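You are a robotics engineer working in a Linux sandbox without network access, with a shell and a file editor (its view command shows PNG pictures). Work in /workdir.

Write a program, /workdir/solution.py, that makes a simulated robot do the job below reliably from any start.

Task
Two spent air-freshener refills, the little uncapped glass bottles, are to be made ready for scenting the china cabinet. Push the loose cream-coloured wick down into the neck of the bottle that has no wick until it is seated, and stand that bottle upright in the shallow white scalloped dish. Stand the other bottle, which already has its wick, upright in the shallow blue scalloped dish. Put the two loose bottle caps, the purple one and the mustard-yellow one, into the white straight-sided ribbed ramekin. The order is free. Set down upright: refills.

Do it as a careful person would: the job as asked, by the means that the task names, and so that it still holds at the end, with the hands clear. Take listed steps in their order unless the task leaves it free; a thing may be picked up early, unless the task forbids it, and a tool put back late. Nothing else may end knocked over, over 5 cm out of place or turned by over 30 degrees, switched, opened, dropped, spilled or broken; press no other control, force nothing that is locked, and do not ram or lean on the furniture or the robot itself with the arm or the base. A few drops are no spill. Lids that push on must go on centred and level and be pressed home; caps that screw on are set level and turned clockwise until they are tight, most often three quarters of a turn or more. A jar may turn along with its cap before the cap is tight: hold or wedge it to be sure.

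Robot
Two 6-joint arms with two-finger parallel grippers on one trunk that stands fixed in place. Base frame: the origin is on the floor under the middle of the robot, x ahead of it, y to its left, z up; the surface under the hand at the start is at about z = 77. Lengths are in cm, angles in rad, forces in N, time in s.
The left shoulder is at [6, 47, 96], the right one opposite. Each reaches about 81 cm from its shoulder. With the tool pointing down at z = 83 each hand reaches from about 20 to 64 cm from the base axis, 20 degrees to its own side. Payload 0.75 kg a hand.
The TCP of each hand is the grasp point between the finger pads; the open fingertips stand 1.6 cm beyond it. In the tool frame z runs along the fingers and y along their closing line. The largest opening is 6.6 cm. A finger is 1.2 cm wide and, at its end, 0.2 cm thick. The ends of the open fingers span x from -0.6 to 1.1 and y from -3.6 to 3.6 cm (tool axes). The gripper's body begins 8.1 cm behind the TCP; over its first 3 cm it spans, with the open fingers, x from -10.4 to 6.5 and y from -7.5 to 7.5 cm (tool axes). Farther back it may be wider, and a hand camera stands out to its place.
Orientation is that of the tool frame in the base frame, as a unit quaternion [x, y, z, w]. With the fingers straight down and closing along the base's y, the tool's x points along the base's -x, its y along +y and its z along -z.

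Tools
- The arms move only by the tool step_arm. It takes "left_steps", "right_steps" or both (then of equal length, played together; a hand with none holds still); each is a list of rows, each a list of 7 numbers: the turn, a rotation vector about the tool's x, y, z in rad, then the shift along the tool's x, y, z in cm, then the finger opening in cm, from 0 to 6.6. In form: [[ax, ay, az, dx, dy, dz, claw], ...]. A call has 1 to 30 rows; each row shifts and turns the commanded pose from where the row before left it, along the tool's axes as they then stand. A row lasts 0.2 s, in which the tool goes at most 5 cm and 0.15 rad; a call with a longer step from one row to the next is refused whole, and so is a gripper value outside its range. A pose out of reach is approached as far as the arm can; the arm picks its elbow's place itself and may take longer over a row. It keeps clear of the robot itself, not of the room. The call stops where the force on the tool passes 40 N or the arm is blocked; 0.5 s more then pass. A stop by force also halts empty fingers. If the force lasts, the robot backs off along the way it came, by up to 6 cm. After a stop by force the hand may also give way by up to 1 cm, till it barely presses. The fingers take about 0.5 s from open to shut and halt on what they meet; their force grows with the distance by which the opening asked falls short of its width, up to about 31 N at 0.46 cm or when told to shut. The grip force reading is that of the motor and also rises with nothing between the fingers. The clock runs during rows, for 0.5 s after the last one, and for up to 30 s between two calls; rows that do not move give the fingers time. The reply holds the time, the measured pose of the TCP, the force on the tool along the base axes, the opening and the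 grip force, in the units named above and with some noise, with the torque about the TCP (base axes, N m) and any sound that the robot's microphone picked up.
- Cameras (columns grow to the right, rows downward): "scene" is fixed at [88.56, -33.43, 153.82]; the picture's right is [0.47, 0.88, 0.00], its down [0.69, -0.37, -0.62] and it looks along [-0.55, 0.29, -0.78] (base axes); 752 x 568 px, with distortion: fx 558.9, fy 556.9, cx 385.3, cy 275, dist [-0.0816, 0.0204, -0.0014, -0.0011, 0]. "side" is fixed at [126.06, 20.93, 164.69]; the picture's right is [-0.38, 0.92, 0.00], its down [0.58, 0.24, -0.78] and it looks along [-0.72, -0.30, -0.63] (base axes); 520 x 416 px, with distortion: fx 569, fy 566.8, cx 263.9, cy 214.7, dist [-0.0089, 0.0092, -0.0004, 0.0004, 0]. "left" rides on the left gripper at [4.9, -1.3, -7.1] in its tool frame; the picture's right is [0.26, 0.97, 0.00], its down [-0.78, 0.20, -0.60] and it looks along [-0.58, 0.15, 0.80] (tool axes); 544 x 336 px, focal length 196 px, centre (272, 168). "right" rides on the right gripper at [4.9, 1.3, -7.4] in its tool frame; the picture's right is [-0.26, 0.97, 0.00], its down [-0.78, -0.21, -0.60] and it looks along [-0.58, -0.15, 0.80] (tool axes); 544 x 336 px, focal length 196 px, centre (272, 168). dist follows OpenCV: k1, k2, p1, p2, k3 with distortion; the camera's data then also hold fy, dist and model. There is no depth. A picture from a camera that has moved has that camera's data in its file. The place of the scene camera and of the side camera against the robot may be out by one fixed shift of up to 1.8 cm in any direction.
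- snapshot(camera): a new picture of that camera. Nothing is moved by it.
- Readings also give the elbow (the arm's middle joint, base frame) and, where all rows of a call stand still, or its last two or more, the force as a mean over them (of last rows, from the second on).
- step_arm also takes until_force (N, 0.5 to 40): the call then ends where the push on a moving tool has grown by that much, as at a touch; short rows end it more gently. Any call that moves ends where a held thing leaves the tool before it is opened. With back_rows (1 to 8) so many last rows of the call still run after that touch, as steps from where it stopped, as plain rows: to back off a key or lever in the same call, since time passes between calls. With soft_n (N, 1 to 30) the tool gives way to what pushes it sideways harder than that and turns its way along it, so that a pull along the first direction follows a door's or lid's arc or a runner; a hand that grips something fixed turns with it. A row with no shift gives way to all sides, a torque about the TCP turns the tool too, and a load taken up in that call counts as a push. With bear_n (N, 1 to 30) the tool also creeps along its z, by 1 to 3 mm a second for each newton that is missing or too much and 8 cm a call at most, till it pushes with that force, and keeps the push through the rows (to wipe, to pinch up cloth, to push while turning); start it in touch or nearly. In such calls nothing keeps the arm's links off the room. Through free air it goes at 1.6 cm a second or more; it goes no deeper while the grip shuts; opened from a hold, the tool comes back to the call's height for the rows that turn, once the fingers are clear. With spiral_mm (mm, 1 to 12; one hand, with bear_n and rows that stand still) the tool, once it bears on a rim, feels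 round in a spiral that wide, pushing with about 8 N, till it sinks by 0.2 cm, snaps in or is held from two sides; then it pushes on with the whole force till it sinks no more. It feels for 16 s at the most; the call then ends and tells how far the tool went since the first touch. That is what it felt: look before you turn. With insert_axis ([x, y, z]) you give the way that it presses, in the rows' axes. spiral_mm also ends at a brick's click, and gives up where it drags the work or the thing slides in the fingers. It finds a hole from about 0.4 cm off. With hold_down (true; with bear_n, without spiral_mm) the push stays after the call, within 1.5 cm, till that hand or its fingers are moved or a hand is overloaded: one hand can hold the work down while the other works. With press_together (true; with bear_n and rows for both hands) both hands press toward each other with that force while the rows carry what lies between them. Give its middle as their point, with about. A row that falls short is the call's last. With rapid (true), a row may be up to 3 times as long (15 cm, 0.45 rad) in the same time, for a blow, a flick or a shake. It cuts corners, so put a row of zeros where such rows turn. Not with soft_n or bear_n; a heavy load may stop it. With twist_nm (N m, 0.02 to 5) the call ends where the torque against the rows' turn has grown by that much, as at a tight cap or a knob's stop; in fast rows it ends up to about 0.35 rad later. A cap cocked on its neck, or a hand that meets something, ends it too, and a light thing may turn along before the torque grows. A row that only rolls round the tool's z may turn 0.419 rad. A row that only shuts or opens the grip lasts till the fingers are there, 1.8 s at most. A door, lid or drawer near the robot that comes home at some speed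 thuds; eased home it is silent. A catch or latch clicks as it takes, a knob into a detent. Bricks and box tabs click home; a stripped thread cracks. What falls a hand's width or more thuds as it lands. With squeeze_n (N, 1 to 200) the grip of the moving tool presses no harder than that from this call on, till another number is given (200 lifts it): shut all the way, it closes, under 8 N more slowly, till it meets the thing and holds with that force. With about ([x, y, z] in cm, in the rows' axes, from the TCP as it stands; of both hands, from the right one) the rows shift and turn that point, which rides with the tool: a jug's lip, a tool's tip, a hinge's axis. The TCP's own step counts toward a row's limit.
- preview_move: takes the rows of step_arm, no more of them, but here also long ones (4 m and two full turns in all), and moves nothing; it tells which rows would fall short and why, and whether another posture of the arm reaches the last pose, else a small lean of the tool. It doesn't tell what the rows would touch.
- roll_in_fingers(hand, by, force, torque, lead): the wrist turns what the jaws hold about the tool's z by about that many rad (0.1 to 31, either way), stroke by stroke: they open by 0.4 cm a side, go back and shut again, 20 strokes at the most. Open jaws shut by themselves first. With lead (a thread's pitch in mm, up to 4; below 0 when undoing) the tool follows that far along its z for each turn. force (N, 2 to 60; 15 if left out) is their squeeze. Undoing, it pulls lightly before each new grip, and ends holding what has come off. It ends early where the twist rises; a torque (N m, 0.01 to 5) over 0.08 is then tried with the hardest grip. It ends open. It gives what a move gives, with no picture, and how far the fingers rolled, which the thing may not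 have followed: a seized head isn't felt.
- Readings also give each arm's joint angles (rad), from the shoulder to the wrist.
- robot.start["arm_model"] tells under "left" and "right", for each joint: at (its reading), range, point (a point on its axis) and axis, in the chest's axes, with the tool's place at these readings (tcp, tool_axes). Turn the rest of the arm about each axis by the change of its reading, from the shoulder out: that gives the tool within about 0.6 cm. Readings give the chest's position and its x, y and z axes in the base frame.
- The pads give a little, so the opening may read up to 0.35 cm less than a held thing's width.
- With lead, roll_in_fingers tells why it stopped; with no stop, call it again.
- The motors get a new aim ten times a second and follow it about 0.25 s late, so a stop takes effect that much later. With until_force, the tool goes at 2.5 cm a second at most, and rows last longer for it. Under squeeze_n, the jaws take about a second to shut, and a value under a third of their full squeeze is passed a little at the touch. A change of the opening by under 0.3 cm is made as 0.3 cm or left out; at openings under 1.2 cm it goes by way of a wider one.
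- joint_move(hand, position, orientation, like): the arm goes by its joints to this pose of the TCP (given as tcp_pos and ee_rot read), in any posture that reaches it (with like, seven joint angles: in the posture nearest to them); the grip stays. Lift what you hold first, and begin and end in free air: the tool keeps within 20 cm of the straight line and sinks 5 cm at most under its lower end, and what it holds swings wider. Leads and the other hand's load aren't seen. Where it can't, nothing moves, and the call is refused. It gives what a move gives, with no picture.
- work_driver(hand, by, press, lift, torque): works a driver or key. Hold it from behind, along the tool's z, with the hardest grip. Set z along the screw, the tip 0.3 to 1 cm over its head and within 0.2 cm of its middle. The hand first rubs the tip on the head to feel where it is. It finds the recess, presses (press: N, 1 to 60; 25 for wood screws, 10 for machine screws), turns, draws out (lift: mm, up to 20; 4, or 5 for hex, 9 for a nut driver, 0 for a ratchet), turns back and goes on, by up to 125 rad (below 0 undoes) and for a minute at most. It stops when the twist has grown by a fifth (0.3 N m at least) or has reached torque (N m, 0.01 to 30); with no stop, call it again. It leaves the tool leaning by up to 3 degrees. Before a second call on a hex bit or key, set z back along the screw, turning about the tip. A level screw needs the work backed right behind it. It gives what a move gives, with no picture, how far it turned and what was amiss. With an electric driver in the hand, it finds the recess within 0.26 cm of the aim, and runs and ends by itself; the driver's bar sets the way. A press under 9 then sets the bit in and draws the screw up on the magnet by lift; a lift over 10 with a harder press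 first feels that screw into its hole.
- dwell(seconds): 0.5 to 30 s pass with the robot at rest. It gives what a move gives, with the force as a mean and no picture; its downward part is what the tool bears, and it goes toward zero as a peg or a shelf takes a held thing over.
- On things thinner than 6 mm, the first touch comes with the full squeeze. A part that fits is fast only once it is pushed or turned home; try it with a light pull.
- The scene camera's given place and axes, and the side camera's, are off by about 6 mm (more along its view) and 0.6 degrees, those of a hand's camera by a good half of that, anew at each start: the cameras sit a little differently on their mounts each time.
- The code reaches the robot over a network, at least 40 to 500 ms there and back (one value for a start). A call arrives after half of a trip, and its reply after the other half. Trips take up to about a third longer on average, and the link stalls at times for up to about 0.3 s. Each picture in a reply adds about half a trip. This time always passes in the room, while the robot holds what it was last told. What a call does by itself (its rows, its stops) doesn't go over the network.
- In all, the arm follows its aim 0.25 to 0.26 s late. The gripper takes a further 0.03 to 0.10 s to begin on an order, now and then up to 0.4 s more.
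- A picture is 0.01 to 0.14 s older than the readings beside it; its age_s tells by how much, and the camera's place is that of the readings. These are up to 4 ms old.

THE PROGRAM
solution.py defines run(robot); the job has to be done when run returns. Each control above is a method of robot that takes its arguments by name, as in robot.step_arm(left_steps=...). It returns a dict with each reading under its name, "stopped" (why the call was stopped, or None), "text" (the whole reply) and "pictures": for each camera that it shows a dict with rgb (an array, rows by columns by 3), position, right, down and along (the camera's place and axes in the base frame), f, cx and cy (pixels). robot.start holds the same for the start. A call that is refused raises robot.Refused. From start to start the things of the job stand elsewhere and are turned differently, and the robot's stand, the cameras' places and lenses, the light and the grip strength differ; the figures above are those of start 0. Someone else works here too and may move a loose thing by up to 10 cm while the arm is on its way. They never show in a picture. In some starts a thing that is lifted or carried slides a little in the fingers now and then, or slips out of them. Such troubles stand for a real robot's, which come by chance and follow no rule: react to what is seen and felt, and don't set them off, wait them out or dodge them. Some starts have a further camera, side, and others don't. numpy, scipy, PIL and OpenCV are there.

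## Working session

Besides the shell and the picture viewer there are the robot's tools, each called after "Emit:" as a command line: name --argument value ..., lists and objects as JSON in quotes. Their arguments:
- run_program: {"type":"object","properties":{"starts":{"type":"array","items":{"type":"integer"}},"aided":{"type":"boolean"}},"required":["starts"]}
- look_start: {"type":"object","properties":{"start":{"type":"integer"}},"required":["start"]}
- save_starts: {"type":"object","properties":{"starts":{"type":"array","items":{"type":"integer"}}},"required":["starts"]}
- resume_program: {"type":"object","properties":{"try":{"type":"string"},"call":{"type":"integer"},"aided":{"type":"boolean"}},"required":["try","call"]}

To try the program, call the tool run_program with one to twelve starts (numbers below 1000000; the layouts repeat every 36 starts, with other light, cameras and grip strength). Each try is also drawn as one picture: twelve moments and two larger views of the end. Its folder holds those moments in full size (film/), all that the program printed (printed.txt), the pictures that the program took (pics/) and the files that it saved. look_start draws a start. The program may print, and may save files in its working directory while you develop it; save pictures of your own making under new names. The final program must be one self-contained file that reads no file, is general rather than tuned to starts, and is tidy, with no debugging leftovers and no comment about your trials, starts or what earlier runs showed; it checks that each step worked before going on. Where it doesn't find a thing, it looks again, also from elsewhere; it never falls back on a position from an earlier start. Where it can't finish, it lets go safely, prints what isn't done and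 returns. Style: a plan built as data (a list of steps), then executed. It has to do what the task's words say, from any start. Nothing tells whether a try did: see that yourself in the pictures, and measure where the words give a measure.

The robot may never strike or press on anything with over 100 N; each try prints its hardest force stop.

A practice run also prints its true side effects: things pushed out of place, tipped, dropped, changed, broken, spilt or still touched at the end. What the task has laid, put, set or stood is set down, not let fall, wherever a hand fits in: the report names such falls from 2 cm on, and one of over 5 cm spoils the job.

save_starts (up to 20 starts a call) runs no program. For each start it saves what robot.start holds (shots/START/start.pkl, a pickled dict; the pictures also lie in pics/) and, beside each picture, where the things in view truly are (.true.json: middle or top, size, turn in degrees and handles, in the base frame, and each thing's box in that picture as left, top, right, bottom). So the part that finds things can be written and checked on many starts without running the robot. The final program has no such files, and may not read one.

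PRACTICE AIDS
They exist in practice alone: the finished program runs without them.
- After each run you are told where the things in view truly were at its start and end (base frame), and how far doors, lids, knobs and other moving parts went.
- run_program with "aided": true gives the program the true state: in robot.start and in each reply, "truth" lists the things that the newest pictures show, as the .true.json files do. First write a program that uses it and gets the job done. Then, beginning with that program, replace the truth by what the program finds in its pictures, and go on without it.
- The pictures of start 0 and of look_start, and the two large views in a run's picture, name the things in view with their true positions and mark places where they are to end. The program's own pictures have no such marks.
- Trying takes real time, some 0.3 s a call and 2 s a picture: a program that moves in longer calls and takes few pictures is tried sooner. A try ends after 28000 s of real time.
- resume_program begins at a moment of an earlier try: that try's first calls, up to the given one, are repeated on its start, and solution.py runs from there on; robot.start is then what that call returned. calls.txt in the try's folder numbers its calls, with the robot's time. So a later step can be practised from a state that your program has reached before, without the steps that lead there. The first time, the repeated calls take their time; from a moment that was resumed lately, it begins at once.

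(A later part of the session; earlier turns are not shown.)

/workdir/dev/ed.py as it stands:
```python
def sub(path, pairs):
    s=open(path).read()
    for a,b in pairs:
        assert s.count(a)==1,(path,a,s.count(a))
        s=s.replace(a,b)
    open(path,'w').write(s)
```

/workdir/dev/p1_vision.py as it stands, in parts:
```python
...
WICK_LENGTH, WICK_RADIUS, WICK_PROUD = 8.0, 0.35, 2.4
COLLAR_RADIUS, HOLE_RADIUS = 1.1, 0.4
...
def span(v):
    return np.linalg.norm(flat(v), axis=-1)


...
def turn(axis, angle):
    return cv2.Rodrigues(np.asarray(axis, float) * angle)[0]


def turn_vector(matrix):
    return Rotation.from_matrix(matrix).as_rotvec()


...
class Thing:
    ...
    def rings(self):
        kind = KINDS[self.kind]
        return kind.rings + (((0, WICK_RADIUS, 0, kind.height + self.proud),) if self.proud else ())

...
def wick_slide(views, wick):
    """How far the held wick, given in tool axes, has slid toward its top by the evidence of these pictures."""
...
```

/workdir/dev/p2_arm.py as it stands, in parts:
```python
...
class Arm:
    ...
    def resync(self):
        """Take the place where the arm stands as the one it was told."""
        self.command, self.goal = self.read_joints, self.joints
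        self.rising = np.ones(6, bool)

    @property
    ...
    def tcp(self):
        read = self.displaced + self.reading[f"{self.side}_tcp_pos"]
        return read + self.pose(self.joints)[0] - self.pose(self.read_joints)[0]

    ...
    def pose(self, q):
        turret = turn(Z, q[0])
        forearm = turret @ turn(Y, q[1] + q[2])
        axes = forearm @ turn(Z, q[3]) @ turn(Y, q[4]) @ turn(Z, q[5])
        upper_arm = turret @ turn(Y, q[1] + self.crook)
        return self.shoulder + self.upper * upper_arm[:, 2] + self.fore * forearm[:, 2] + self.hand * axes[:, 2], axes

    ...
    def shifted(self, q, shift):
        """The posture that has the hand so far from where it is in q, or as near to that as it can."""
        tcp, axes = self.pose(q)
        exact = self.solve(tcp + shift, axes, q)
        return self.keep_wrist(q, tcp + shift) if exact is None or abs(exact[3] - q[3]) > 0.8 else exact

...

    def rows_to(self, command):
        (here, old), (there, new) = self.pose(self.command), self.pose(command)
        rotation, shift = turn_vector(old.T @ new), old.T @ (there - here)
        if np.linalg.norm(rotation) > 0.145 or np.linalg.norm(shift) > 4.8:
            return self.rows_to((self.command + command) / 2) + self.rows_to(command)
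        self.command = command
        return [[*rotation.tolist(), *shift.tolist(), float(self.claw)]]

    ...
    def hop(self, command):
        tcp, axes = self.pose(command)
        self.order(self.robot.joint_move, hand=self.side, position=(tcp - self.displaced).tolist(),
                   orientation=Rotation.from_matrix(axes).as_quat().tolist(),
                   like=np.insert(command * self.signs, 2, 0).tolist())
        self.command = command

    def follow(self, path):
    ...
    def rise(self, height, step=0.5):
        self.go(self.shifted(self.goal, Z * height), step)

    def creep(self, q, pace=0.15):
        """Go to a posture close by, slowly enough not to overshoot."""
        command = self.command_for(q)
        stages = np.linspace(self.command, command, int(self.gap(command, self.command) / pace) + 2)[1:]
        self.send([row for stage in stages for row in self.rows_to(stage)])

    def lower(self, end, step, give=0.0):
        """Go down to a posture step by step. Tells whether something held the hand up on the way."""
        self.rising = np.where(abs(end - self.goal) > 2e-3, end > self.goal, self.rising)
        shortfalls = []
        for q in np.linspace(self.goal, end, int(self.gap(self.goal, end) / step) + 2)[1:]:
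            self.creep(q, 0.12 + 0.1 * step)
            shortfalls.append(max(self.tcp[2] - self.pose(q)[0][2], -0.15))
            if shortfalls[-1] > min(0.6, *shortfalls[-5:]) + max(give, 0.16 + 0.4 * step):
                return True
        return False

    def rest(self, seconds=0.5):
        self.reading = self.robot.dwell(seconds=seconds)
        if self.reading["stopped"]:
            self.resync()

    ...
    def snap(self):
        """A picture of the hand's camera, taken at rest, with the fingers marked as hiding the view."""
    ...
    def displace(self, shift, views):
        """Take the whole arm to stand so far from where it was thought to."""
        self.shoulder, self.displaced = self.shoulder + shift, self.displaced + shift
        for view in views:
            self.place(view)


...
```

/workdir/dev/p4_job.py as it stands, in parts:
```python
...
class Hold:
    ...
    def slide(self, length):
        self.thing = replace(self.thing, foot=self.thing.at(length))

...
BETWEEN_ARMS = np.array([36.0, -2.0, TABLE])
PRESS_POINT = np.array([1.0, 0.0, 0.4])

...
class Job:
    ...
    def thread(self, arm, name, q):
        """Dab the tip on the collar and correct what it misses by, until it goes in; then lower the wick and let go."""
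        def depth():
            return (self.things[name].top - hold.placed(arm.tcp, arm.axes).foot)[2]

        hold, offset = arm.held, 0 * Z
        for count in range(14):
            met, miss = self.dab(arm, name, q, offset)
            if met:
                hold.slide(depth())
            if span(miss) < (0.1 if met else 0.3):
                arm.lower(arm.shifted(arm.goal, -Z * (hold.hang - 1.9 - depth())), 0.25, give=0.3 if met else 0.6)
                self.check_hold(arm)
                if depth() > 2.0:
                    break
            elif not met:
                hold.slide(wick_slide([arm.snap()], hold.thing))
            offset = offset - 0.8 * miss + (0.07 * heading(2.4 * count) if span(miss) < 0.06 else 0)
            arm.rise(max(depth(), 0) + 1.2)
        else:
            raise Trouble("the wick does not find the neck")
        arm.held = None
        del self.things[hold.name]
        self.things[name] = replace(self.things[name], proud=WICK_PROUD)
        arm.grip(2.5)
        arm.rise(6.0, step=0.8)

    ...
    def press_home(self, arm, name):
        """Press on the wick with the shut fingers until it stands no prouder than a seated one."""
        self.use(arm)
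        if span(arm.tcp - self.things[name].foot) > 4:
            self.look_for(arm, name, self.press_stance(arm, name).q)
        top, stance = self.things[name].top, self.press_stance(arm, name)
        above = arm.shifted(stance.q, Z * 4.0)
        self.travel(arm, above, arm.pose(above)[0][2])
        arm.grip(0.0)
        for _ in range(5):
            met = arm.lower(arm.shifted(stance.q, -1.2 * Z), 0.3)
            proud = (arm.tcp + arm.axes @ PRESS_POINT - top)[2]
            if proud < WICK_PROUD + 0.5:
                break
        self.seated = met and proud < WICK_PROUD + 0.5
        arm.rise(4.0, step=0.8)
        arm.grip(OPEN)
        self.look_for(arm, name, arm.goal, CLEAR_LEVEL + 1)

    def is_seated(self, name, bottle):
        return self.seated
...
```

```bash
cd /workdir/dev; sed -n 312,323p p4_job.py; cat rec.py; cat build.sh nv.sh exp_lay.py replay.py held.py; cat t15.py t16.py; ls /workdir/runs
```

```text
        return best

    def pick(self, arm, name, tilt):
        """Take a thing up, following it if it has been moved."""
        self.use(arm)
        arm.grip(GRIPS[kind_of(name)].opening)
        for _ in range(4):
            expected, stance = self.known(name), self.grasp_stance(arm, name, tilt)
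            if stance.cost > IMPOSSIBLE:
                raise Trouble(f"the {arm.side} hand cannot get at the {name}")
            first = self.look_for(arm, name, stance.q, aside=4.0 * (name == "wick"))
            thing, stance = self.things[name], self.grasp_stance(arm, name, tilt)


# ---- development only: record every call
import pickle as _pickle, traceback as _tb, time as _time
np.set_printoptions(suppress=True, precision=2, linewidth=200)
_TN={'white dish':'white scent dish','blue dish':'blue scent dish','ramekin':'ramekin','purple cap':'lavender refill cap','yellow cap':'vanilla refill cap','bare bottle':'vanilla refill bottle','wicked bottle':'lavender refill bottle','wick':'vanilla wick'}
class _Rec:
    def __init__(s, robot):
        s._r = robot; s.start = robot.start; s.Refused = robot.Refused; s.log = []; s.truth = {}; s.notes = []
        s._t(robot.start); s.t0 = _time.time()
    def _t(s, r):
        for t in r.get('truth') or []:
            o = s.truth.get(t['name']); s.truth[t['name']] = t
            if o and t['name'] in _TN.values() and (np.linalg.norm(np.subtract(o['centre'], t['centre'])) > 0.25 or abs(o.get('tilt',0)-t.get('tilt',0))>3):
                s.note('      truth', t['name'], t['centre'], t.get('tilt'))
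    def note(s, *a): s.notes.append(' '.join(map(str, (len(s.log),) + a)))
    def __getattr__(s, n):
        def f(**kw):
            if len(s.log) > MAX_CALLS: raise _Abort
            try: r = getattr(s._r, n)(**kw)
            except s._r.Refused as e:
                s.log.append((n, kw, str(e))); s.note('REFUSED', n, e); raise
            s.log.append((n, kw, r)); s._t(r)
            odd = [l for l in r['text'].split('\n') if n != 'snapshot' and not l.startswith(('left_', 'right_', 'chest', 'time', 'right joints', 'left joints', 'stops so far'))]
            if odd: s.note('  !!', n, [o[:150] for o in odd])
            return r
        return f
_R = [None]
def _fmt(v):
    if isinstance(v, Arm): return v.side
    if isinstance(v, Thing): return '%s%s%s sc %.2f%s' % (v.kind, v.foot, '' if v.upright else v.axis, v.score, ' proud' if v.proud else '')
    if isinstance(v, (View, list, dict, Hold)): return ''
    if isinstance(v, tuple): return ' '.join(map(_fmt, v))
    if isinstance(v, float): return '%.2f' % v
    return str(v)
def _trace(owner, name, after=None, args=True):
    f = getattr(owner, name) if not isinstance(owner, dict) else owner[name]
    def g(*a, **k):
        try: r = f(*a, **k)
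        except Trouble as e:
            _R[0].note(name, 'TROUBLE', e); raise
        _R[0].note(name, _fmt(tuple(a[1:])) if args else '', '->', _fmt(r), after(a, r) if after else '')
        return r
    if isinstance(owner, dict): owner[name] = g
    else: setattr(owner, name, g)
def _tw():
    w, b = (_R[0].truth.get(n) for n in ('vanilla wick', 'vanilla refill bottle'))
    return ('true wick %s t%s bottle %s t%s' % (w['centre'], w['tilt'], b['centre'], b['tilt'])) if w and b else ''
_trace(Arm, 'displace')
_trace(Job, 'survey', lambda a, r: 'unseen %s' % a[0].unseen + ''.join('\n      %s: %s' % (n, _fmt(t)) for n, t in a[0].things.items()))
_trace(Job, 'best_way', lambda a, r: '%.2f %s %s' % (r.cost, r.arm and r.arm.side, r.tilt))
_trace(Job, 'notice', lambda a, r: a[2] + ': ' + _fmt(a[0].things[a[2]]), False)
_trace(Job, 'take', lambda a, r: '%s op %.2f foot %s q %s' % (a[2], a[1].opening, a[1].held.thing.foot, a[1].joints), False)
_trace(Job, 'let_go', lambda a, r: '', False)
_trace(Job, 'aim', lambda a, r: _fmt(a[0].things[a[2]]), False)
def _dab(a, r):
    f = unit(flat(a[1].axes[:, 2])); s = np.cross(Z, f); h = a[1].held; d = h.placed(a[1].tcp, a[1].axes).foot - a[0].things[a[2]].top
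    return 'MISS %.2f %.2f offset %.2f %.2f model %.2f %.2f z %.2f bottle %s %s' % (r[1] @ f, r[1] @ s, a[4] @ f, a[4] @ s, d @ f, d @ s, d[2], a[0].things[a[2]].foot, _tw())
_trace(Job, 'dab', _dab, False)
_trace(Job, 'thread', lambda a, r: _tw(), False)
_trace(Job, 'press_home', lambda a, r: 'seated %s %s' % (a[0].seated, _tw()), False)
_trace(Arm, 'calibrate', lambda a, r: '%s %s' % (np.degrees(a[0].offsets), a[0].mount[:3]))
_creep = Arm.creep; _SH = []
def _cr(s, q, *a):
    _creep(s, q, *a); _SH.append(s.tcp - s.pose(q)[0])
Arm.creep = _cr
_lower = Arm.lower
def _lo(s, end, *a, **k):
    del _SH[:]; r = _lower(s, end, *a, **k)
    _R[0].note('lower', r, 'r %.0f' % span(s.tcp - s.shoulder), 'left %.2f' % (s.tcp[2] - s.pose(end)[0][2]), 'xy', _SH[-1][:2], 'Fz %.1f' % s.force[2], 'short', ' '.join('%.0f' % (100 * v[2]) for v in _SH))
    return r
Arm.lower = _lo
_trace(globals(), 'wick_slide', None, False)
class _Abort(BaseException): pass
_safe = Job.make_safe; _NT = [0]; MAX_TROUBLE, MAX_CALLS = 2, 1100
def _ms(s):
    _R[0].note('MAKE SAFE', _tb.format_exc().strip().split('\n')[-1]); _NT[0] += 1; _safe(s)
    if _NT[0] >= MAX_TROUBLE: raise _Abort
Job.make_safe = _ms
_run = run
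def run(robot):
    r = _R[0] = _Rec(robot)
    try: _run(r)
    except _Abort: print('aborted')
    except Exception: print(_tb.format_exc()[-900:])
    finally:
        r.note('wall', round(_time.time() - r.t0), 'from', round(r.t0) % 10000)
        open('notes.txt', 'w').write('\n'.join(r.notes) + '\n')
        if type(robot).__name__ != 'Replay': _pickle.dump((r.start, r.log), open('log.pkl', 'wb'))
#!/bin/bash
cd /workdir/dev; cat "$@" > ../solution.py; python -m py_compile ../solution.py && wc -l ../solution.py
#!/bin/bash
# compact view of a run's notes
grep -v "truth\|^      [a-z]" /workdir/runs/$1/notes.txt | sed -E 's/Way\(.*\) ([0-9inf])/\1/; s/<run_path>.//; s/ -> None//; s/(notice  -> True [a-z ]+): [a-z ]+/\1/' | awk -v a=${2:-0} -v b=${3:-9999} '$1>=a && $1<=b' | cut -c1-${4:-200}


# ---- development only: wick first, then lay the bottles down for pictures
def _lay(job, name, goal):
    arm = job.arms[0]; way = job.best_way(name, job.things[name].foot)
    job.pick(arm, name, 0.15)
    spot = job.free_spot(np.array([48., -30, 77]) if name == 'bare bottle' else np.array([40., -12, 77]), name)
    hold = arm.held; st = best_stance(arm, spot + Z * 2.4, 0 * Z, 0.9, 5.0, job.others(name))
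    job.travel(arm, arm.at_height(st.q, 86), 86); job.glance(arm)
    arm.lower(arm.shifted(st.q, -1.5 * Z), 0.4); arm.held = None; arm.grip(OPEN); arm.rise(8.0, 1.0)
    job.things[name] = Thing('bottle', spot, Z); job.laid = getattr(job, 'laid', []) + [name]
    for lv, a in ((CLEAR_LEVEL, 0), (CLEAR_LEVEL + 9, 7)):
        job.travel(arm, job.lookout(arm, spot + 2 * Z, st.q, lv, a)); arm.snap()
    if len(job.laid) == 2:
        job.tour(arm); raise _Abort
_laid = lambda job, name, goal: name in getattr(job, 'laid', [])
PLAN[:] = [FIT_WICK, Step(_lay, _laid, 'wicked bottle', ''), Step(_lay, _laid, 'bare bottle', '')]
import pickle,glob,sys,numpy as np
sys.path.insert(0,'/workdir')
from common import save,tile
np.set_printoptions(suppress=True,precision=2,linewidth=200)
def getlog(run): return pickle.load(open(glob.glob(f'/workdir/runs/{run}/log.pkl')[0],'rb'))
class End(BaseException): pass
class Replay:
    replay=True
    class Refused(Exception): pass
    def __init__(s,run):
        s.start,s.log=getlog(run);s.i=0;s.truth={t['name']:t for t in s.start.get('truth',[])}
    def __getattr__(s,n):
        def f(**kw):
            if s.i>=len(s.log) or s.log[s.i][0]!=n: raise End(f'call {s.i}: {n}')
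            r=s.log[s.i][2];s.i+=1
            if isinstance(r,str): raise s.Refused(r)
            for t in r.get('truth') or []: s.truth[t['name']]=t
            return r
        return f
def allviews(run,S,ncal={'right':14,'left':14}):
    """calibrated hand views of a run: list of (call index, side, view)"""
    R=Replay(run);A={h:S.Arm(R,h) for h in('left','right')};V=[]
    for i,(n,kw,r) in enumerate(R.log):
        if isinstance(r,str): continue
        if n=='snapshot':
            if kw['camera'] in A:
                R.i=i-1;a=A[kw['camera']];V.append((i,kw['camera'],a.snap()));V[-1][2].reading=a.reading
                vs=[v for _,h,v in V if h==a.side]
                if len(vs)==ncal[a.side]: a.calibrate(vs)
        else:
            for a in A.values(): a.reading=r
    for n,kw,r in R.log[::-1]:
        if not isinstance(r,str):
            for t in r.get('truth') or []: R.truth[t['name']]=t
    for t in R.start.get('truth',[]): R.truth[t['name']]=t
    return A,V,R
def u8(v): return np.clip(v.rgb,0,255).astype(np.uint8)
"""how held things move in the fingers, by the truth"""
from replay import *
import sol as S, re
TN={'purple cap':'lavender refill cap','yellow cap':'vanilla refill cap','bare bottle':'vanilla refill bottle','wicked bottle':'lavender refill bottle','wick':'vanilla wick'}
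def arms(run):
    R=Replay(run); A={h:S.Arm(R,h) for h in ('right','left')}; k=0
    for l in open(f'/workdir/runs/{run}/notes.txt'):
        if ' calibrate ' in l:
            A[('right','left')[k]].offsets=np.radians([float(x) for x in re.search(r'\[(.*?)\]',l).group(1).split()]); k+=1
    return R,A
if __name__=='__main__':
  for run in sys.argv[1:]:
    R,A=arms(run); log=R.log
    for l in open(f'/workdir/runs/{run}/notes.txt'):
        m=re.match(r'(\d+) take  -> None ([a-z ]+) op',l)
        if not m: continue
        i=int(m.group(1))-1; name=m.group(2); h='left' if 'left_steps' in log[i][1] else 'right'; a=A[h]; first=None; worst=(0,); last=None
        while i<len(log):
            n,kw,r=log[i]; i+=1
            if n=='snapshot' or isinstance(r,str): continue
            if n=='step_arm' and h+'_steps' in kw and kw[h+'_steps'][-1][6]>0: break
            a.reading=r; t=[t for t in r.get('truth') or [] if t['name']==TN[name]]
            if not t: continue
            d=np.array(t[0]['centre'])-a.tcp
            if first is None: first=d; ax=a.axes; up=a.axes.T@S.Z; op=a.opening
            if name!='wick':
                dz=(d-first)[2]; dt=t[0]['tilt']-np.degrees(np.arccos(np.clip((a.axes@up)[2],-1,1)))
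                last=(i,round(dz,2),round(dt),round(a.opening-op,2))
                if abs(dz)+abs(dt)/10>worst[0]: worst=(abs(dz)+abs(dt)/10,last)
        if last: print(run,m.group(1),name,h,'worst',worst[-1],'last',last,'<<<<' if worst[0]>1 else '')
from held import *
from scipy.spatial.transform import Rotation as Ro
run,lo,hi=sys.argv[1],int(sys.argv[2]),int(sys.argv[3])
R,A=arms(run); log=R.log; a=A['right']
r=log[lo][2]; assert log[lo][0]!='snapshot'
p=np.array(r['right_tcp_pos']); M=Ro.from_quat(r['right_ee_rot']).as_matrix(); e2=np.zeros(3); e3=np.zeros(3); nrows=0
for i in range(lo+1,hi):
    n,kw,r=log[i]
    if n=='joint_move': print(i,'hop')
    if n=='step_arm':
        for row in kw['right_steps']:
            s=np.array(row[3:6]); p=p+M@s; e2+=M@(s.round(2)-s); e3+=M@(s.round(3)-s); M=M@S.turn(row[:3],1); nrows+=1
    if n=='dwell':
        print(i,nrows,'meas-cmd',np.array(r['right_tcp_pos'])-p,'rot',np.degrees(S.turn_vector(Ro.from_quat(r['right_ee_rot']).as_matrix()@M.T)),'round2',e2,'round3',e3,np.array(r['right_joint angles']))
from replay import *
run,lo,hi=sys.argv[1],int(sys.argv[2]),int(sys.argv[3])
st,log=getlog(run); last=None
for i in range(lo,hi):
    n,kw,r=log[i]
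    if n=='snapshot': continue
    T={t['name']:t for t in r.get('truth') or []}; w=T.get('vanilla wick'); b=T.get('vanilla refill bottle')
    print(i+1,n[:4],np.array(r['right_tcp_pos']),'F',np.array(r['right_ft_force']),'op',r['right_opening'],w and (w['centre'],w['foot_top_z'],w['tilt']),b and (b['centre'],b['tilt']),[l for l in r['text'].split('\n') if 'heard' in l])
003_start0
004_start0
004_start1
005_start1
006_start1
006_start2
006_start3
006_start7
007_start1
007_start2
007_start20
007_start25
007_start3
007_start4
007_start5
007_start6
008_start1
008_start20
008_start25
008_start5
009_start1
009_start5
010_start14
010_start2
010_start20
010_start33
010_start5
010_start9
011_start1
011_start14
011_start2
011_start20
011_start5
011_start9
012_start1
012_start10
012_start11
012_start12
012_start33
012_start9
013_start1
013_start11
013_start33
013_start5
013_start9
```

```bash
cd /workdir/dev; cat > e1.py <<'EOF'
from ed import sub
sub('p2_arm.py',[
("""        self.command, self.goal = self.read_joints, self.joints
        self.rising = np.ones(6, bool)
""","""        self.command, self.goal = self.read_joints, self.joints
        self.told, self.rising = self.pose(self.command), np.ones(6, bool)
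"""),
("""    def rows_to(self, command):
        (here, old), (there, new) = self.pose(self.command), self.pose(command)
        rotation, shift = turn_vector(old.T @ new), old.T @ (there - here)
""","""    def rows_to(self, command):
        \"\"\"The rows that lead on to a command. Each makes up for the rounding of the one before.\"\"\"
        (here, old), (there, new) = self.told, self.pose(command)
        rotation, shift = turn_vector(old.T @ new).round(3), (old.T @ (there - here)).round(2)
"""),
("""        self.command = command
        return [[""","""        self.command, self.told = command, (here + old @ shift, old @ turn(rotation, 1.0))
        return [["""),
("""                   like=np.insert(command * self.signs, 2, 0).tolist())
        self.command = command
""","""                   like=np.insert(command * self.signs, 2, 0).tolist())
        self.command, self.told = command, (tcp, axes)
"""),
("""        self.shoulder, self.displaced = self.shoulder + shift, self.displaced + shift
""","""        self.shoulder, self.displaced = self.shoulder + shift, self.displaced + shift
        self.told = self.told[0] + shift, self.told[1]
"""),
("""            shortfalls.append(max(self.tcp[2] - self.pose(q)[0][2], -0.15))
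            if shortfalls[-1] > min(0.6, *shortfalls[-5:]) + max(give, 0.16 + 0.4 * step):
                return True
""","""            usual = np.clip(np.median(shortfalls[-8:]), -0.15, 0.4) if shortfalls else 0.3
            shortfalls.append(self.tcp[2] - self.pose(q)[0][2])
            if shortfalls[-1] > usual + max(give, 0.22 + 0.3 * step):
                return True
"""),
])
sub('p1_vision.py',[
("(((0, WICK_RADIUS, 0, kind.height + self.proud),) if self.proud else ())","(((0, COLLAR_RADIUS, 0, kind.height + self.proud),) if self.proud else ())"),
])
sub('p4_job.py',[
("""            if met:
                hold.slide(depth())
            if span(miss) < (0.1 if met else 0.3):
""","""            if met:
                surprise = depth()
                hold.slide(surprise if abs(surprise) > 0.6 else surprise / 2)
                miss = miss * (abs(surprise) < 0.6)
            if span(miss) < (0.1 if met else 0.3):
"""),
("""        for _ in range(5):
            met = arm.lower(arm.shifted(stance.q, -1.2 * Z), 0.3)
            proud = (arm.tcp + arm.axes @ PRESS_POINT - top)[2]
            if proud < WICK_PROUD + 0.5:
                break
        self.seated = met and proud < WICK_PROUD + 0.5
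        arm.rise(4.0, step=0.8)
""","""        met = arm.lower(arm.shifted(stance.q, -1.2 * Z), 0.3)
        for _ in range(6 * met):
            arm.creep(arm.shifted(arm.goal, -0.4 * Z))
            if arm.tcp[2] - arm.pose(arm.goal)[0][2] > PRESS_DEPTH:
                break
        arm.rest()
        self.seated = met and abs((arm.tcp + arm.axes @ PRESS_POINT - top)[2] - WICK_PROUD) < 0.6
        arm.rise(2.0, step=0.3)
        arm.rise(4.0, step=0.8)
"""),
("PRESS_POINT = np.array([1.0, 0.0, 0.4])","PRESS_POINT, PRESS_DEPTH = np.array([1.0, 0.0, 0.4]), 1.3"),
])
EOF
python e1.py; cat p1_vision.py p2_arm.py p3_plan.py p4_job.py > sol.py; ./build.sh p1_vision.py p2_arm.py p3_plan.py p4_job.py rec.py
```

```text
1597 ../solution.py
```

```bash
cd /workdir/dev; cat > e2.py <<'EOF'
from ed import sub
sub('p4_job.py',[
("""            if met:
                surprise = depth()
                hold.slide(surprise if abs(surprise) > 0.6 else surprise / 2)
                miss = miss * (abs(surprise) < 0.6)
            if span(miss) < (0.1 if met else 0.3):
""","""            if span(miss) < (0.1 if met else 0.3):
"""),
("""            elif not met:
                hold.slide(wick_slide([arm.snap()], hold.thing))
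""","""            elif met:
                miss = miss * (abs(depth()) < 0.6)
                hold.slide(depth() / 2)
            else:
                hold.slide(wick_slide([arm.snap()], hold.thing))
"""),
])
EOF
python e2.py; cat p1_vision.py p2_arm.py p3_plan.py p4_job.py > sol.py; sed -i 's/MAX_TROUBLE, MAX_CALLS = 2, 1100/MAX_TROUBLE, MAX_CALLS = 3, 1500/' rec.py; ./build.sh p1_vision.py p2_arm.py p3_plan.py p4_job.py rec.py
```

```text
1596 ../solution.py
```

Emit:
run_program --starts '[8,13,15,16,17,18]' --aided true

```text
start 8: the program ran to its end; ended at 669 s after 385 calls; force stops 0; side effects: none; picture: runs/014_start8/film.png
truly, at the start (base frame, cm): vanilla refill bottle middle [55.2, -17.1, 80.0], turned 47.0 degrees; white scent dish middle [69.0, -22.5, 78.0], turned 42.0 degrees; lavender refill bottle middle [46.0, -14.0, 80.0], turned -180.0 degrees; blue scent dish middle [34.2, 11.2, 78.0], turned -157.0 degrees; lavender refill cap middle [33.4, -23.4, 79.0], turned 41.0 degrees; ramekin middle [55.9, -4.1, 79.3], turned -38.0 degrees; vanilla refill cap middle [61.9, -36.0, 79.0], turned -95.0 degrees; vanilla wick middle [39.0, -20.0, 77.3], turned -180.0 degrees; lavender wick middle [46.0, -14.0, 81.5], turned -180.0 degrees; warmer switch middle [56.5, -58.1, 79.3], turned to -12.0 degrees (shut -12.0, open 12.0); candle warmer middle [63.2, -58.0, 78.7], turned 180.0 degrees
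truly, at the end (base frame, cm): vanilla refill bottle middle [69.0, -22.5, 80.4], turned 82.0 degrees; white scent dish middle [69.0, -22.5, 78.0], turned 42.0 degrees; lavender refill bottle middle [34.4, 11.6, 80.4], turned 179.0 degrees; blue scent dish middle [34.2, 11.2, 78.0], turned -157.0 degrees; lavender refill cap middle [57.2, -3.0, 79.8], turned 92.0 degrees; ramekin middle [55.5, -4.2, 79.3], turned -37.0 degrees; vanilla refill cap middle [54.8, -4.2, 79.8], turned -134.0 degrees; warmer switch middle [56.5, -58.1, 79.3], turned to -12.0 degrees (shut -12.0, open 12.0); serving spoon middle [56.0, 37.0, 78.1], turned -92.0 degrees; lavender wick middle [34.4, 11.6, 81.9], turned 179.0 degrees; candle warmer middle [63.2, -58.0, 78.7], turned 180.0 degrees
truly, parts that move: warmer switch turns from -12 (shut) to 12 (open) degrees: -12 at the start, -12 to -12 on the way, -12 at the end; lamp button slides from 0 (shut) to 4 (open) mm: -0 at the start, -0 to -0 on the way, -0 at the end
Done: the purple cap into the ramekin.
Done: the yellow cap into the ramekin.
Done: the wicked bottle into the blue dish.
Done: the wick into the bare bottle.
Done: the bare bottle into the white dish.

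start 13: the program ran to its end; ended at 770 s after 485 calls; force stops 0; side effects: none; picture: runs/014_start13/film.png
truly, at the start (base frame, cm): vanilla refill bottle middle [53.8, -36.3, 80.0], turned 19.0 degrees; white scent dish middle [48.0, -24.0, 78.0], turned 179.0 degrees; lavender refill bottle middle [46.0, -14.0, 80.0], turned 180.0 degrees; blue scent dish middle [37.5, 8.8, 78.0], turned 109.0 degrees; lavender refill cap middle [32.0, -19.3, 79.0], turned -69.0 degrees; ramekin middle [57.4, 5.0, 79.3], turned -29.0 degrees; vanilla refill cap middle [64.5, -32.0, 79.0], turned -39.0 degrees; lavender wick middle [46.0, -14.0, 81.5], turned 180.0 degrees; vanilla wick middle [39.0, -20.0, 77.3], turned 180.0 degrees; warmer switch middle [56.5, -58.1, 79.3], turned to -12.0 degrees (shut -12.0, open 12.0); candle warmer middle [63.2, -58.0, 78.7], turned 180.0 degrees
truly, at the end (base frame, cm): vanilla refill bottle middle [48.2, -23.5, 80.4], turned 34.0 degrees; white scent dish middle [48.0, -24.0, 78.0], turned 179.0 degrees; lavender refill bottle middle [38.1, 9.0, 80.4], turned 123.0 degrees; blue scent dish middle [37.5, 8.8, 78.0], turned 109.0 degrees; lavender refill cap middle [58.4, 2.8, 79.8], turned -103.0 degrees; ramekin middle [57.6, 4.4, 79.3], turned -24.0 degrees; vanilla refill cap middle [56.2, 5.3, 79.8], turned 40.0 degrees; vanilla wick middle [48.2, -23.5, 81.9], turned 43.0 degrees; warmer switch middle [56.5, -58.1, 79.3], turned to -12.0 degrees (shut -12.0, open 12.0); serving spoon middle [56.0, 37.0, 78.1], turned -92.0 degrees; candle warmer middle [63.2, -58.0, 78.7], turned 180.0 degrees
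truly, parts that move: warmer switch turns from -12 (shut) to 12 (open) degrees: -12 at the start, -12 to -12 on the way, -12 at the end; lamp button slides from 0 (shut) to 4 (open) mm: -0 at the start, -0 to -0 on the way, -0 at the end
Done: the purple cap into the ramekin.
Done: the yellow cap into the ramekin.
Done: the wicked bottle into the blue dish.
Done: the wick into the bare bottle.
Done: the bare bottle into the white dish.

start 15: the program ran to its end; ended at 1077 s after 632 calls; force stops 0; side effects: none; picture: runs/014_start15/film.png
truly, at the start (base frame, cm): vanilla refill bottle middle [52.5, -37.9, 80.0], turned -37.0 degrees; white scent dish middle [73.6, -23.1, 78.0], turned -99.0 degrees; lavender refill bottle middle [51.0, -14.0, 80.0], turned -180.0 degrees; blue scent dish middle [39.4, 5.6, 78.0], turned -23.0 degrees; lavender refill cap middle [36.3, -8.0, 79.0], turned -115.0 degrees; ramekin middle [55.5, 12.2, 79.3], turned -125.0 degrees; vanilla refill cap middle [64.8, -26.1, 79.0], turned -85.0 degrees; lavender wick middle [51.0, -14.0, 81.5], turned -180.0 degrees; vanilla wick middle [44.0, -20.0, 77.3], turned -180.0 degrees; polish lid middle [75.0, -4.0, 80.3], turned -90.0 degrees
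truly, at the end (base frame, cm): vanilla refill bottle middle [74.3, -22.9, 80.4], turned 7.0 degrees; white scent dish middle [73.6, -23.1, 78.0], turned -100.0 degrees; lavender refill bottle middle [39.3, 5.8, 80.4], turned -176.0 degrees; blue scent dish middle [39.4, 5.6, 78.0], turned -23.0 degrees; lavender refill cap middle [56.4, 11.6, 79.8], turned -90.0 degrees; ramekin middle [54.9, 12.7, 79.3], turned -128.0 degrees; vanilla refill cap middle [53.9, 13.2, 79.8], turned 22.0 degrees; warmer switch middle [61.5, -58.1, 79.3], turned to -12.0 degrees (shut -12.0, open 12.0); serving spoon middle [61.0, 37.0, 78.1], turned -92.0 degrees
truly, parts that move: warmer switch turns from -12 (shut) to 12 (open) degrees: -12 at the start, -12 to -12 on the way, -12 at the end; refill drawer slides from 0 (shut) to 280 (open) mm: 0 at the start, 0 to 0 on the way, 0 at the end; cloth drawer slides from 0 (shut) to 280 (open) mm: 0 at the start, 0 to 0 on the way, 0 at the end
Done: the purple cap into the ramekin.
Done: the yellow cap into the ramekin.
Done: the wicked bottle into the blue dish.
Done: the wick into the bare bottle.
Done: the bare bottle into the white dish.

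start 16: the program ran to its end; ended at 652 s after 392 calls; force stops 0; side effects: none; picture: runs/014_start16/film.png
truly, at the start (base frame, cm): vanilla refill bottle middle [53.3, -17.5, 80.0], turned -51.0 degrees; white scent dish middle [59.1, -30.4, 78.0], turned -25.0 degrees; lavender refill bottle middle [46.0, -14.0, 80.0], turned -180.0 degrees; blue scent dish middle [35.4, 1.2, 78.0], turned 62.0 degrees; lavender refill cap middle [29.2, -14.0, 79.0], turned -133.0 degrees; ramekin middle [55.8, -4.8, 79.3], turned 175.0 degrees; vanilla refill cap middle [71.1, -23.1, 79.0], turned -145.0 degrees; lavender wick middle [46.0, -14.0, 81.5], turned -180.0 degrees; vanilla wick middle [39.0, -20.0, 77.3], turned -180.0 degrees; warmer switch middle [56.5, -58.1, 79.3], turned to -12.0 degrees (shut -12.0, open 12.0); polishing sponge middle [68.5, 10.0, 78.6]; serving spoon middle [56.0, 37.0, 78.1], turned -92.0 degrees; polish lid middle [70.0, -4.0, 80.3], turned -90.0 degrees; silver polish tub middle [70.0, -4.0, 78.8], turned -90.0 degrees; candle warmer middle [63.2, -58.0, 78.7], turned 180.0 degrees
truly, at the end (base frame, cm): vanilla refill bottle middle [59.4, -30.3, 80.4], turned -64.0 degrees; white scent dish middle [59.1, -30.4, 78.0], turned -25.0 degrees; lavender refill bottle middle [35.7, 1.4, 80.4], turned -154.0 degrees; blue scent dish middle [35.4, 1.2, 78.0], turned 62.0 degrees; lavender refill cap middle [57.2, -3.6, 79.8], turned -98.0 degrees; ramekin middle [55.5, -4.8, 79.3], turned 173.0 degrees; vanilla refill cap middle [54.5, -4.8, 79.8], turned -152.0 degrees; warmer switch middle [56.5, -58.1, 79.3], turned to -12.0 degrees (shut -12.0, open 12.0); vanilla wick middle [59.4, -30.3, 81.9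], turned -101.0 degrees; serving spoon middle [56.0, 37.0, 78.1], turned -92.0 degrees; candle warmer middle [63.2, -58.0, 78.7], turned 180.0 degrees
truly, parts that move: warmer switch turns from -12 (shut) to 12 (open) degrees: -12 at the start, -12 to -12 on the way, -12 at the end; lamp button slides from 0 (shut) to 4 (open) mm: -0 at the start, -0 to -0 on the way, -0 at the end
Done: the purple cap into the ramekin.
Done: the yellow cap into the ramekin.
Done: the wicked bottle into the blue dish.
Done: the wick into the bare bottle.
Done: the bare bottle into the white dish.

start 17: the program ran to its end; ended at 740 s after 484 calls; force stops 0; side effects: none; picture: runs/014_start17/film.png
truly, at the start (base frame, cm): vanilla refill bottle middle [44.2, -32.3, 80.0], turned 7.0 degrees; white scent dish middle [72.8, -17.8, 78.0], turned -115.0 degrees; lavender refill bottle middle [46.0, -14.0, 80.0], turned 180.0 degrees; blue scent dish middle [32.6, -7.5, 78.0], turned -165.0 degrees; lavender refill cap middle [29.2, -19.3, 79.0], turned 122.0 degrees; ramekin middle [49.0, 2.9, 79.3], turned 5.0 degrees; vanilla refill cap middle [66.4, -34.0, 79.0], turned 59.0 degrees; lavender wick middle [46.0, -14.0, 81.5], turned 180.0 degrees; vanilla wick middle [39.0, -20.0, 77.3], turned 180.0 degrees; warmer switch middle [56.5, -58.1, 79.3], turned to -12.0 degrees (shut -12.0, open 12.0); candle warmer middle [63.2, -58.0, 78.7], turned 180.0 degrees
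truly, at the end (base frame, cm): vanilla refill bottle middle [72.8, -17.3, 80.4], turned -22.0 degrees; white scent dish middle [72.8, -17.8, 78.0], turned -113.0 degrees; lavender refill bottle middle [32.9, -7.2, 80.4], turned -162.0 degrees; blue scent dish middle [32.6, -7.5, 78.0], turned -165.0 degrees; lavender refill cap middle [50.7, 2.4, 79.8], turned 49.0 degrees; ramekin middle [48.7, 2.3, 79.3], turned 4.0 degrees; vanilla refill cap middle [48.0, 2.0, 79.8], turned 106.0 degrees; warmer switch middle [56.5, -58.1, 79.3], turned to -12.0 degrees (shut -12.0, open 12.0); serving spoon middle [56.0, 37.0, 78.1], turned -92.0 degrees; candle warmer middle [63.2, -58.0, 78.7], turned 180.0 degrees
truly, parts that move: warmer switch turns from -12 (shut) to 12 (open) degrees: -12 at the start, -12 to -12 on the way, -12 at the end; lamp button slides from 0 (shut) to 4 (open) mm: -0 at the start, -0 to -0 on the way, -0 at the end
Trouble: neither hand can get the bare bottle to its place.
Done: the purple cap into the ramekin.
Done: the yellow cap into the ramekin.
Done: the wicked bottle into the blue dish.
Done: the wick into the bare bottle.
Done: the bare bottle into the white dish.

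start 18: the program ran to its end; ended at 560 s after 393 calls; force stops 0; side effects: none; picture: runs/014_start18/film.png
truly, at the start (base frame, cm): vanilla refill bottle middle [41.9, -26.1, 80.0], turned 108.0 degrees; white scent dish middle [54.6, -30.1, 78.0], turned 115.0 degrees; lavender refill bottle middle [41.0, -14.0, 80.0], turned 180.0 degrees; blue scent dish middle [35.7, -1.0, 78.0], turned 164.0 degrees; lavender refill cap middle [28.4, -19.0, 79.0], turned -13.0 degrees; ramekin middle [52.1, 5.0, 79.3], turned -180.0 degrees; vanilla refill cap middle [64.8, -21.7, 79.0], turned -79.0 degrees; lavender wick middle [41.0, -14.0, 81.5], turned 180.0 degrees; vanilla wick middle [34.0, -20.0, 77.3], turned 180.0 degrees; polish lid middle [65.0, -4.0, 80.3], turned -90.0 degrees; warmer switch middle [51.5, -58.1, 79.3], turned to -12.0 degrees (shut -12.0, open 12.0); silver polish tub middle [65.0, -4.0, 78.8], turned -90.0 degrees; polishing sponge middle [63.5, 10.0, 78.6]
truly, at the end (base frame, cm): vanilla refill bottle middle [55.0, -30.1, 80.4], turned 97.0 degrees; white scent dish middle [54.6, -30.2, 78.0], turned 115.0 degrees; lavender refill bottle middle [35.8, -0.7, 80.4], turned -164.0 degrees; blue scent dish middle [35.7, -1.0, 78.0], turned 164.0 degrees; lavender refill cap middle [53.8, 6.2, 79.8], turned -62.0 degrees; ramekin middle [52.2, 4.8, 79.3], turned 177.0 degrees; vanilla refill cap middle [51.7, 3.9, 79.8], turned -38.0 degrees; warmer switch middle [51.5, -58.1, 79.3], turned to -12.0 degrees (shut -12.0, open 12.0); vanilla wick middle [55.1, -30.2, 81.8], turned -145.0 degrees; serving spoon middle [51.0, 37.0, 78.1], turned -92.0 degrees; candle warmer middle [58.2, -58.0, 78.7],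 turned 180.0 degrees
truly, parts that move: warmer switch turns from -12 (shut) to 12 (open) degrees: -12 at the start, -12 to -12 on the way, -12 at the end; lamp button slides from 0 (shut) to 4 (open) mm: -0 at the start, -0 to -0 on the way, -0 at the end
Done: the purple cap into the ramekin.
Done: the yellow cap into the ramekin.
Done: the wicked bottle into the blue dish.
Done: the wick into the bare bottle.
Done: the bare bottle into the white dish.
```

```bash
cd /workdir/dev; for s in 8 13 15 16 17 18; do echo == $s; grep -E "dab|thread|press_home|wick_slide|TROUBLE|MAKE|!!|wall|REFUSED" /workdir/runs/014_start$s/notes.txt | cut -c1-230; done; python held.py 014_start{8,13,15,16,17,18}
```

```text
== 8
214 wick_slide  -> 0.30 
232 dab  -> True [-0.28  0.27  0.  ] MISS -0.29 0.25 offset 0.00 0.00 model -0.13 0.05 z -0.31 bottle [ 54.26 -16.68  76.66] true wick [54.9, -16.8, 87.1] t1 bottle [55.2, -17.1, 80.0] t0
250 dab  -> True [0.1  0.02 0.  ] MISS 0.09 0.02 offset 0.23 -0.20 model 0.08 -0.18 z -0.14 bottle [ 54.26 -16.68  76.66] true wick [55.1, -17.1, 87.1] t0 bottle [55.2, -17.1, 80.1] t0
265 thread  -> None true wick [55.2, -17.1, 81.6] t0 bottle [55.2, -17.1, 80.0] t0
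283   !! step_arm ['heard: snap']
292 press_home  -> None seated True true wick [55.2, -17.1, 81.5] t0 bottle [55.2, -17.1, 80.0] t0
385 wall 836 from 807
== 13
312 wick_slide  -> 0.22 
330 dab  -> True [-0.02  0.24  0.  ] MISS -0.11 0.21 offset 0.00 0.00 model -0.10 0.13 z -0.10 bottle [ 54.26 -36.98  77.25] true wick [53.7, -36.0, 87.1] t0 bottle [53.8, -36.3, 80.0] t0
348 dab  -> True [-0.08  0.04  0.  ] MISS -0.09 0.00 offset 0.09 -0.17 model 0.02 -0.08 z -0.04 bottle [ 54.26 -36.98  77.25] true wick [53.7, -36.3, 87.1] t0 bottle [53.8, -36.3, 80.0] t0
362 thread  -> None true wick [53.8, -36.3, 81.6] t0 bottle [53.8, -36.3, 80.0] t0
381   !! step_arm ['heard: snap']
389 press_home  -> None seated True true wick [53.9, -36.3, 81.5] t0 bottle [53.9, -36.3, 80.0] t0
485 wall 986 from 807
== 15
305 wick_slide  -> 0.16 
323 dab  -> True [-0.16  0.49  0.  ] MISS -0.39 0.33 offset 0.00 0.00 model -0.10 0.26 z -0.25 bottle [ 52.99 -38.36  77.22] true wick [52.4, -37.5, 87.1] t0 bottle [52.5, -37.9, 80.0] t0
341 dab  -> True [ 0.03 -0.29  0.  ] MISS 0.18 -0.24 offset 0.32 -0.26 model 0.29 -0.24 z -0.10 bottle [ 52.99 -38.36  77.22] true wick [52.5, -38.0, 87.1] t0 bottle [52.5, -37.9, 80.0] t0
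359 dab  -> True [0.06 0.11 0.  ] MISS -0.01 0.13 offset 0.17 -0.08 model 0.06 0.11 z -0.09 bottle [ 52.99 -38.36  77.22] true wick [52.5, -37.7, 87.1] t0 bottle [52.6, -37.9, 80.1] t0
376 dab  -> True [-0.14  0.13  0.  ] MISS -0.18 0.03 offset 0.18 -0.18 model 0.05 0.01 z -0.02 bottle [ 52.99 -38.36  77.22] true wick [52.4, -37.7, 87.1] t1 bottle [52.6, -37.9, 80.0] t0
393 dab  -> True [-0.09 -0.2   0.  ] MISS 0.03 -0.22 offset 0.33 -0.20 model 0.27 -0.19 z -0.01 bottle [ 52.99 -38.36  77.22] true wick [52.5, -38.0, 87.1] t0 bottle [52.6, -37.9, 80.0] t0
410 dab  -> True [0.13 0.11 0.  ] MISS 0.05 0.16 offset 0.31 -0.02 model 0.20 0.14 z -0.02 bottle [ 52.99 -38.36  77.22] true wick [52.6, -37.7, 87.1] t1 bottle [52.6, -37.9, 80.0] t0
427 dab  -> True [-0.15 -0.12  0.  ] MISS -0.06 -0.18 offset 0.27 -0.14 model 0.21 -0.14 z -0.01 bottle [ 52.99 -38.36  77.22] true wick [52.5, -37.9, 87.1] t0 bottle [52.6, -37.9, 80.0] t0
444 dab  -> True [0.01 0.25 0.  ] MISS -0.13 0.21 offset 0.32 -0.00 model 0.23 0.18 z -0.00 bottle [ 52.99 -38.36  77.22] true wick [52.6, -37.7, 87.1] t1 bottle [52.6, -37.9, 80.0] t0
461 dab  -> True [ 0.08 -0.25  0.  ] MISS 0.20 -0.17 offset 0.42 -0.17 model 0.39 -0.10 z 0.01 bottle [ 52.99 -38.36  77.22] true wick [52.6, -38.0, 87.1] t0 bottle [52.7, -37.9, 80.0] t0
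478 dab  -> True [-0.12  0.24  0.  ] MISS -0.23 0.14 offset 0.26 -0.04 model 0.12 0.15 z -0.02 bottle [ 52.99 -38.36  77.22] true wick [52.5, -37.7, 87.1] t1 bottle [52.7, -37.9, 80.0] t0
502 dab  -> False [-0.16 -0.03  0.  ] MISS -0.12 -0.12 offset 0.44 -0.14 model 0.26 -0.23 z -1.42 bottle [ 52.99 -38.36  77.22] true wick [52.5, -38.0, 85.7] t1 bottle [52.6, -37.9, 80.1] t1
511 thread  -> None true wick [52.7, -37.8, 81.4] t3 bottle [52.6, -37.9, 80.0] t0
529   !! step_arm ['heard: snap']
538 press_home  -> None seated True true wick [52.7, -37.8, 81.5] t0 bottle [52.7, -37.8, 80.0] t0
632 wall 1376 from 825
== 16
214 wick_slide  -> 0.24 
233 dab  -> True [-0.22 -0.17  0.  ] MISS -0.25 0.13 offset 0.00 0.00 model 0.00 0.06 z -0.38 bottle [ 52.92 -17.36  77.76] true wick [53.1, -17.7, 87.1] t0 bottle [53.3, -17.5, 80.0] t0
253 dab  -> True [-0.03  0.07  0.  ] MISS 0.05 0.06 offset 0.20 -0.11 model 0.24 0.02 z -0.20 bottle [ 52.92 -17.36  77.76] true wick [53.3, -17.5, 87.1] t0 bottle [53.3, -17.5, 80.0] t0
266 thread  -> None true wick [53.3, -17.5, 81.6] t0 bottle [53.3, -17.5, 80.0] t0
285   !! step_arm ['heard: snap']
292 press_home  -> None seated True true wick [53.4, -17.5, 81.5] t0 bottle [53.4, -17.5, 80.0] t0
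392 wall 831 from 804
== 17
225 wick_slide  -> 0.26 
244 dab  -> True [-0.    0.03  0.  ] MISS 0.02 0.02 offset 0.00 0.00 model 0.09 -0.01 z -0.33 bottle [ 44.06 -32.81  76.92] true wick [44.1, -32.4, 87.1] t1 bottle [44.2, -32.3, 80.0] t0
258 thread  -> None true wick [44.1, -32.3, 81.6] t3 bottle [44.2, -32.3, 80.0] t0
285 press_home  -> None seated True true wick [44.1, -32.3, 81.4] t8 bottle [44.2, -32.3, 80.0] t0
428 MAKE SAFE <run_path>.Trouble: neither hand can get the bare bottle to its place
484 wall 956 from 828
== 18
219 wick_slide  -> 0.24 
237 dab  -> True [-0.06  0.28  0.  ] MISS 0.24 0.14 offset 0.00 0.00 model 0.10 0.01 z -0.18 bottle [ 42.01 -26.13  77.27] true wick [41.9, -26.0, 87.1] t1 bottle [41.9, -26.1, 80.1] t0
255 dab  -> True [-0.05  0.01  0.  ] MISS -0.01 0.05 offset -0.19 -0.11 model -0.12 -0.07 z -0.09 bottle [ 42.01 -26.13  77.27] true wick [41.9, -26.2, 87.1] t1 bottle [41.9, -26.1, 80.0] t0
269 thread  -> None true wick [42.1, -26.1, 81.4] t9 bottle [41.9, -26.1, 80.0] t0
296 press_home  -> None seated True true wick [42.1, -26.1, 81.4] t7 bottle [41.9, -26.1, 80.0] t0
393 wall 730 from 807
014_start8 65 purple cap right worst (77, np.float64(0.4), 0, 0.0) last (84, np.float64(0.33), 0, 0.0) 
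014_start8 107 yellow cap right worst (124, np.float64(0.07), 1, 0.0) last (125, np.float64(0.06), 1, 0.0) 
014_start8 154 wicked bottle right worst (156, np.float64(0.09), -1, 0.0) last (170, np.float64(0.06), 0, 0.0) 
014_start8 313 bare bottle right worst (318, np.float64(0.12), 1, 0.0) last (328, np.float64(0.1), 0, 0.0) 
014_start13 114 purple cap left worst (115, np.float64(0.21), 0, 0.0) last (135, np.float64(0.04), 0, 0.0) 
014_start13 159 yellow cap right worst (173, np.float64(0.05), -1, 0.0) last (173, np.float64(0.05), -1, 0.0) 
014_start13 206 yellow cap left worst (216, np.float64(0.05), 0, 0.0) last (222, np.float64(0.04), 0, 0.0) 
014_start13 252 wicked bottle right worst (253, np.float64(-0.13), 0, 0.0) last (268, np.float64(0.0), -1, 0.0) 
014_start13 410 bare bottle right worst (426, np.float64(0.08), 0, 0.0) last (426, np.float64(0.08), 0, 0.0) 
014_start15 113 purple cap left worst (133, np.float64(0.1), -1, 0.0) last (133, np.float64(0.1), -1, 0.0) 
014_start15 157 yellow cap right worst (165, np.float64(-0.08), -1, 0.0) last (171, np.float64(-0.07), -1, 0.0) 
014_start15 195 yellow cap left worst (199, np.float64(0.18), 0, 0.0) last (215, np.float64(0.12), 0, 0.0) 
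014_start15 245 wicked bottle right worst (250, np.float64(-0.06), 1, 0.0) last (261, np.float64(-0.03), -1, 0.0) 
014_start15 559 bare bottle right worst (565, np.float64(-0.07), 1, 0.0) last (576, np.float64(-0.03), 1, 0.0) 
014_start16 64 purple cap right worst (66, np.float64(-0.32), 1, 0.0) last (83, np.float64(-0.27), 0, 0.0) 
014_start16 106 yellow cap right worst (114, np.float64(0.25), 0, 0.0) last (124, np.float64(0.15), 0, 0.0) 
014_start16 153 wicked bottle right worst (169, np.float64(0.24), -1, 0.0) last (169, np.float64(0.24), -1, 0.0) 
014_start16 313 bare bottle right worst (324, np.float64(-0.07), 1, 0.0) last (329, np.float64(-0.04), 0, 0.0) 
014_start17 76 purple cap right worst (77, np.float64(0.26), 0, 0.0) last (96, np.float64(0.05), -1, 0.0) 
014_start17 119 yellow cap right worst (132, np.float64(-0.18), 0, 0.0) last (137, np.float64(-0.13), -1, 0.0) 
014_start17 166 wicked bottle right worst (173, np.float64(-0.09), 1, 0.0) last (182, np.float64(0.0), -1, 0.0) 
014_start17 306 bare bottle right worst (307, np.float64(0.06), 0, 0.0) last (323, np.float64(0.01), 0, 0.0) 
014_start18 64 purple cap right worst (81, np.float64(-0.26), 1, 0.0) last (83, np.float64(-0.21), 0, 0.0) 
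014_start18 115 yellow cap right worst (122, np.float64(0.13), 0, 0.0) last (132, np.float64(0.1), 0, 0.0) 
014_start18 161 wicked bottle right worst (169, np.float64(0.09), 1, 0.0) last (177, np.float64(0.08), 0, -0.02) 
014_start18 317 bare bottle right worst (333, np.float64(0.05), -1, 0.0) last (333, np.float64(0.05), -1, 0.0) 
```

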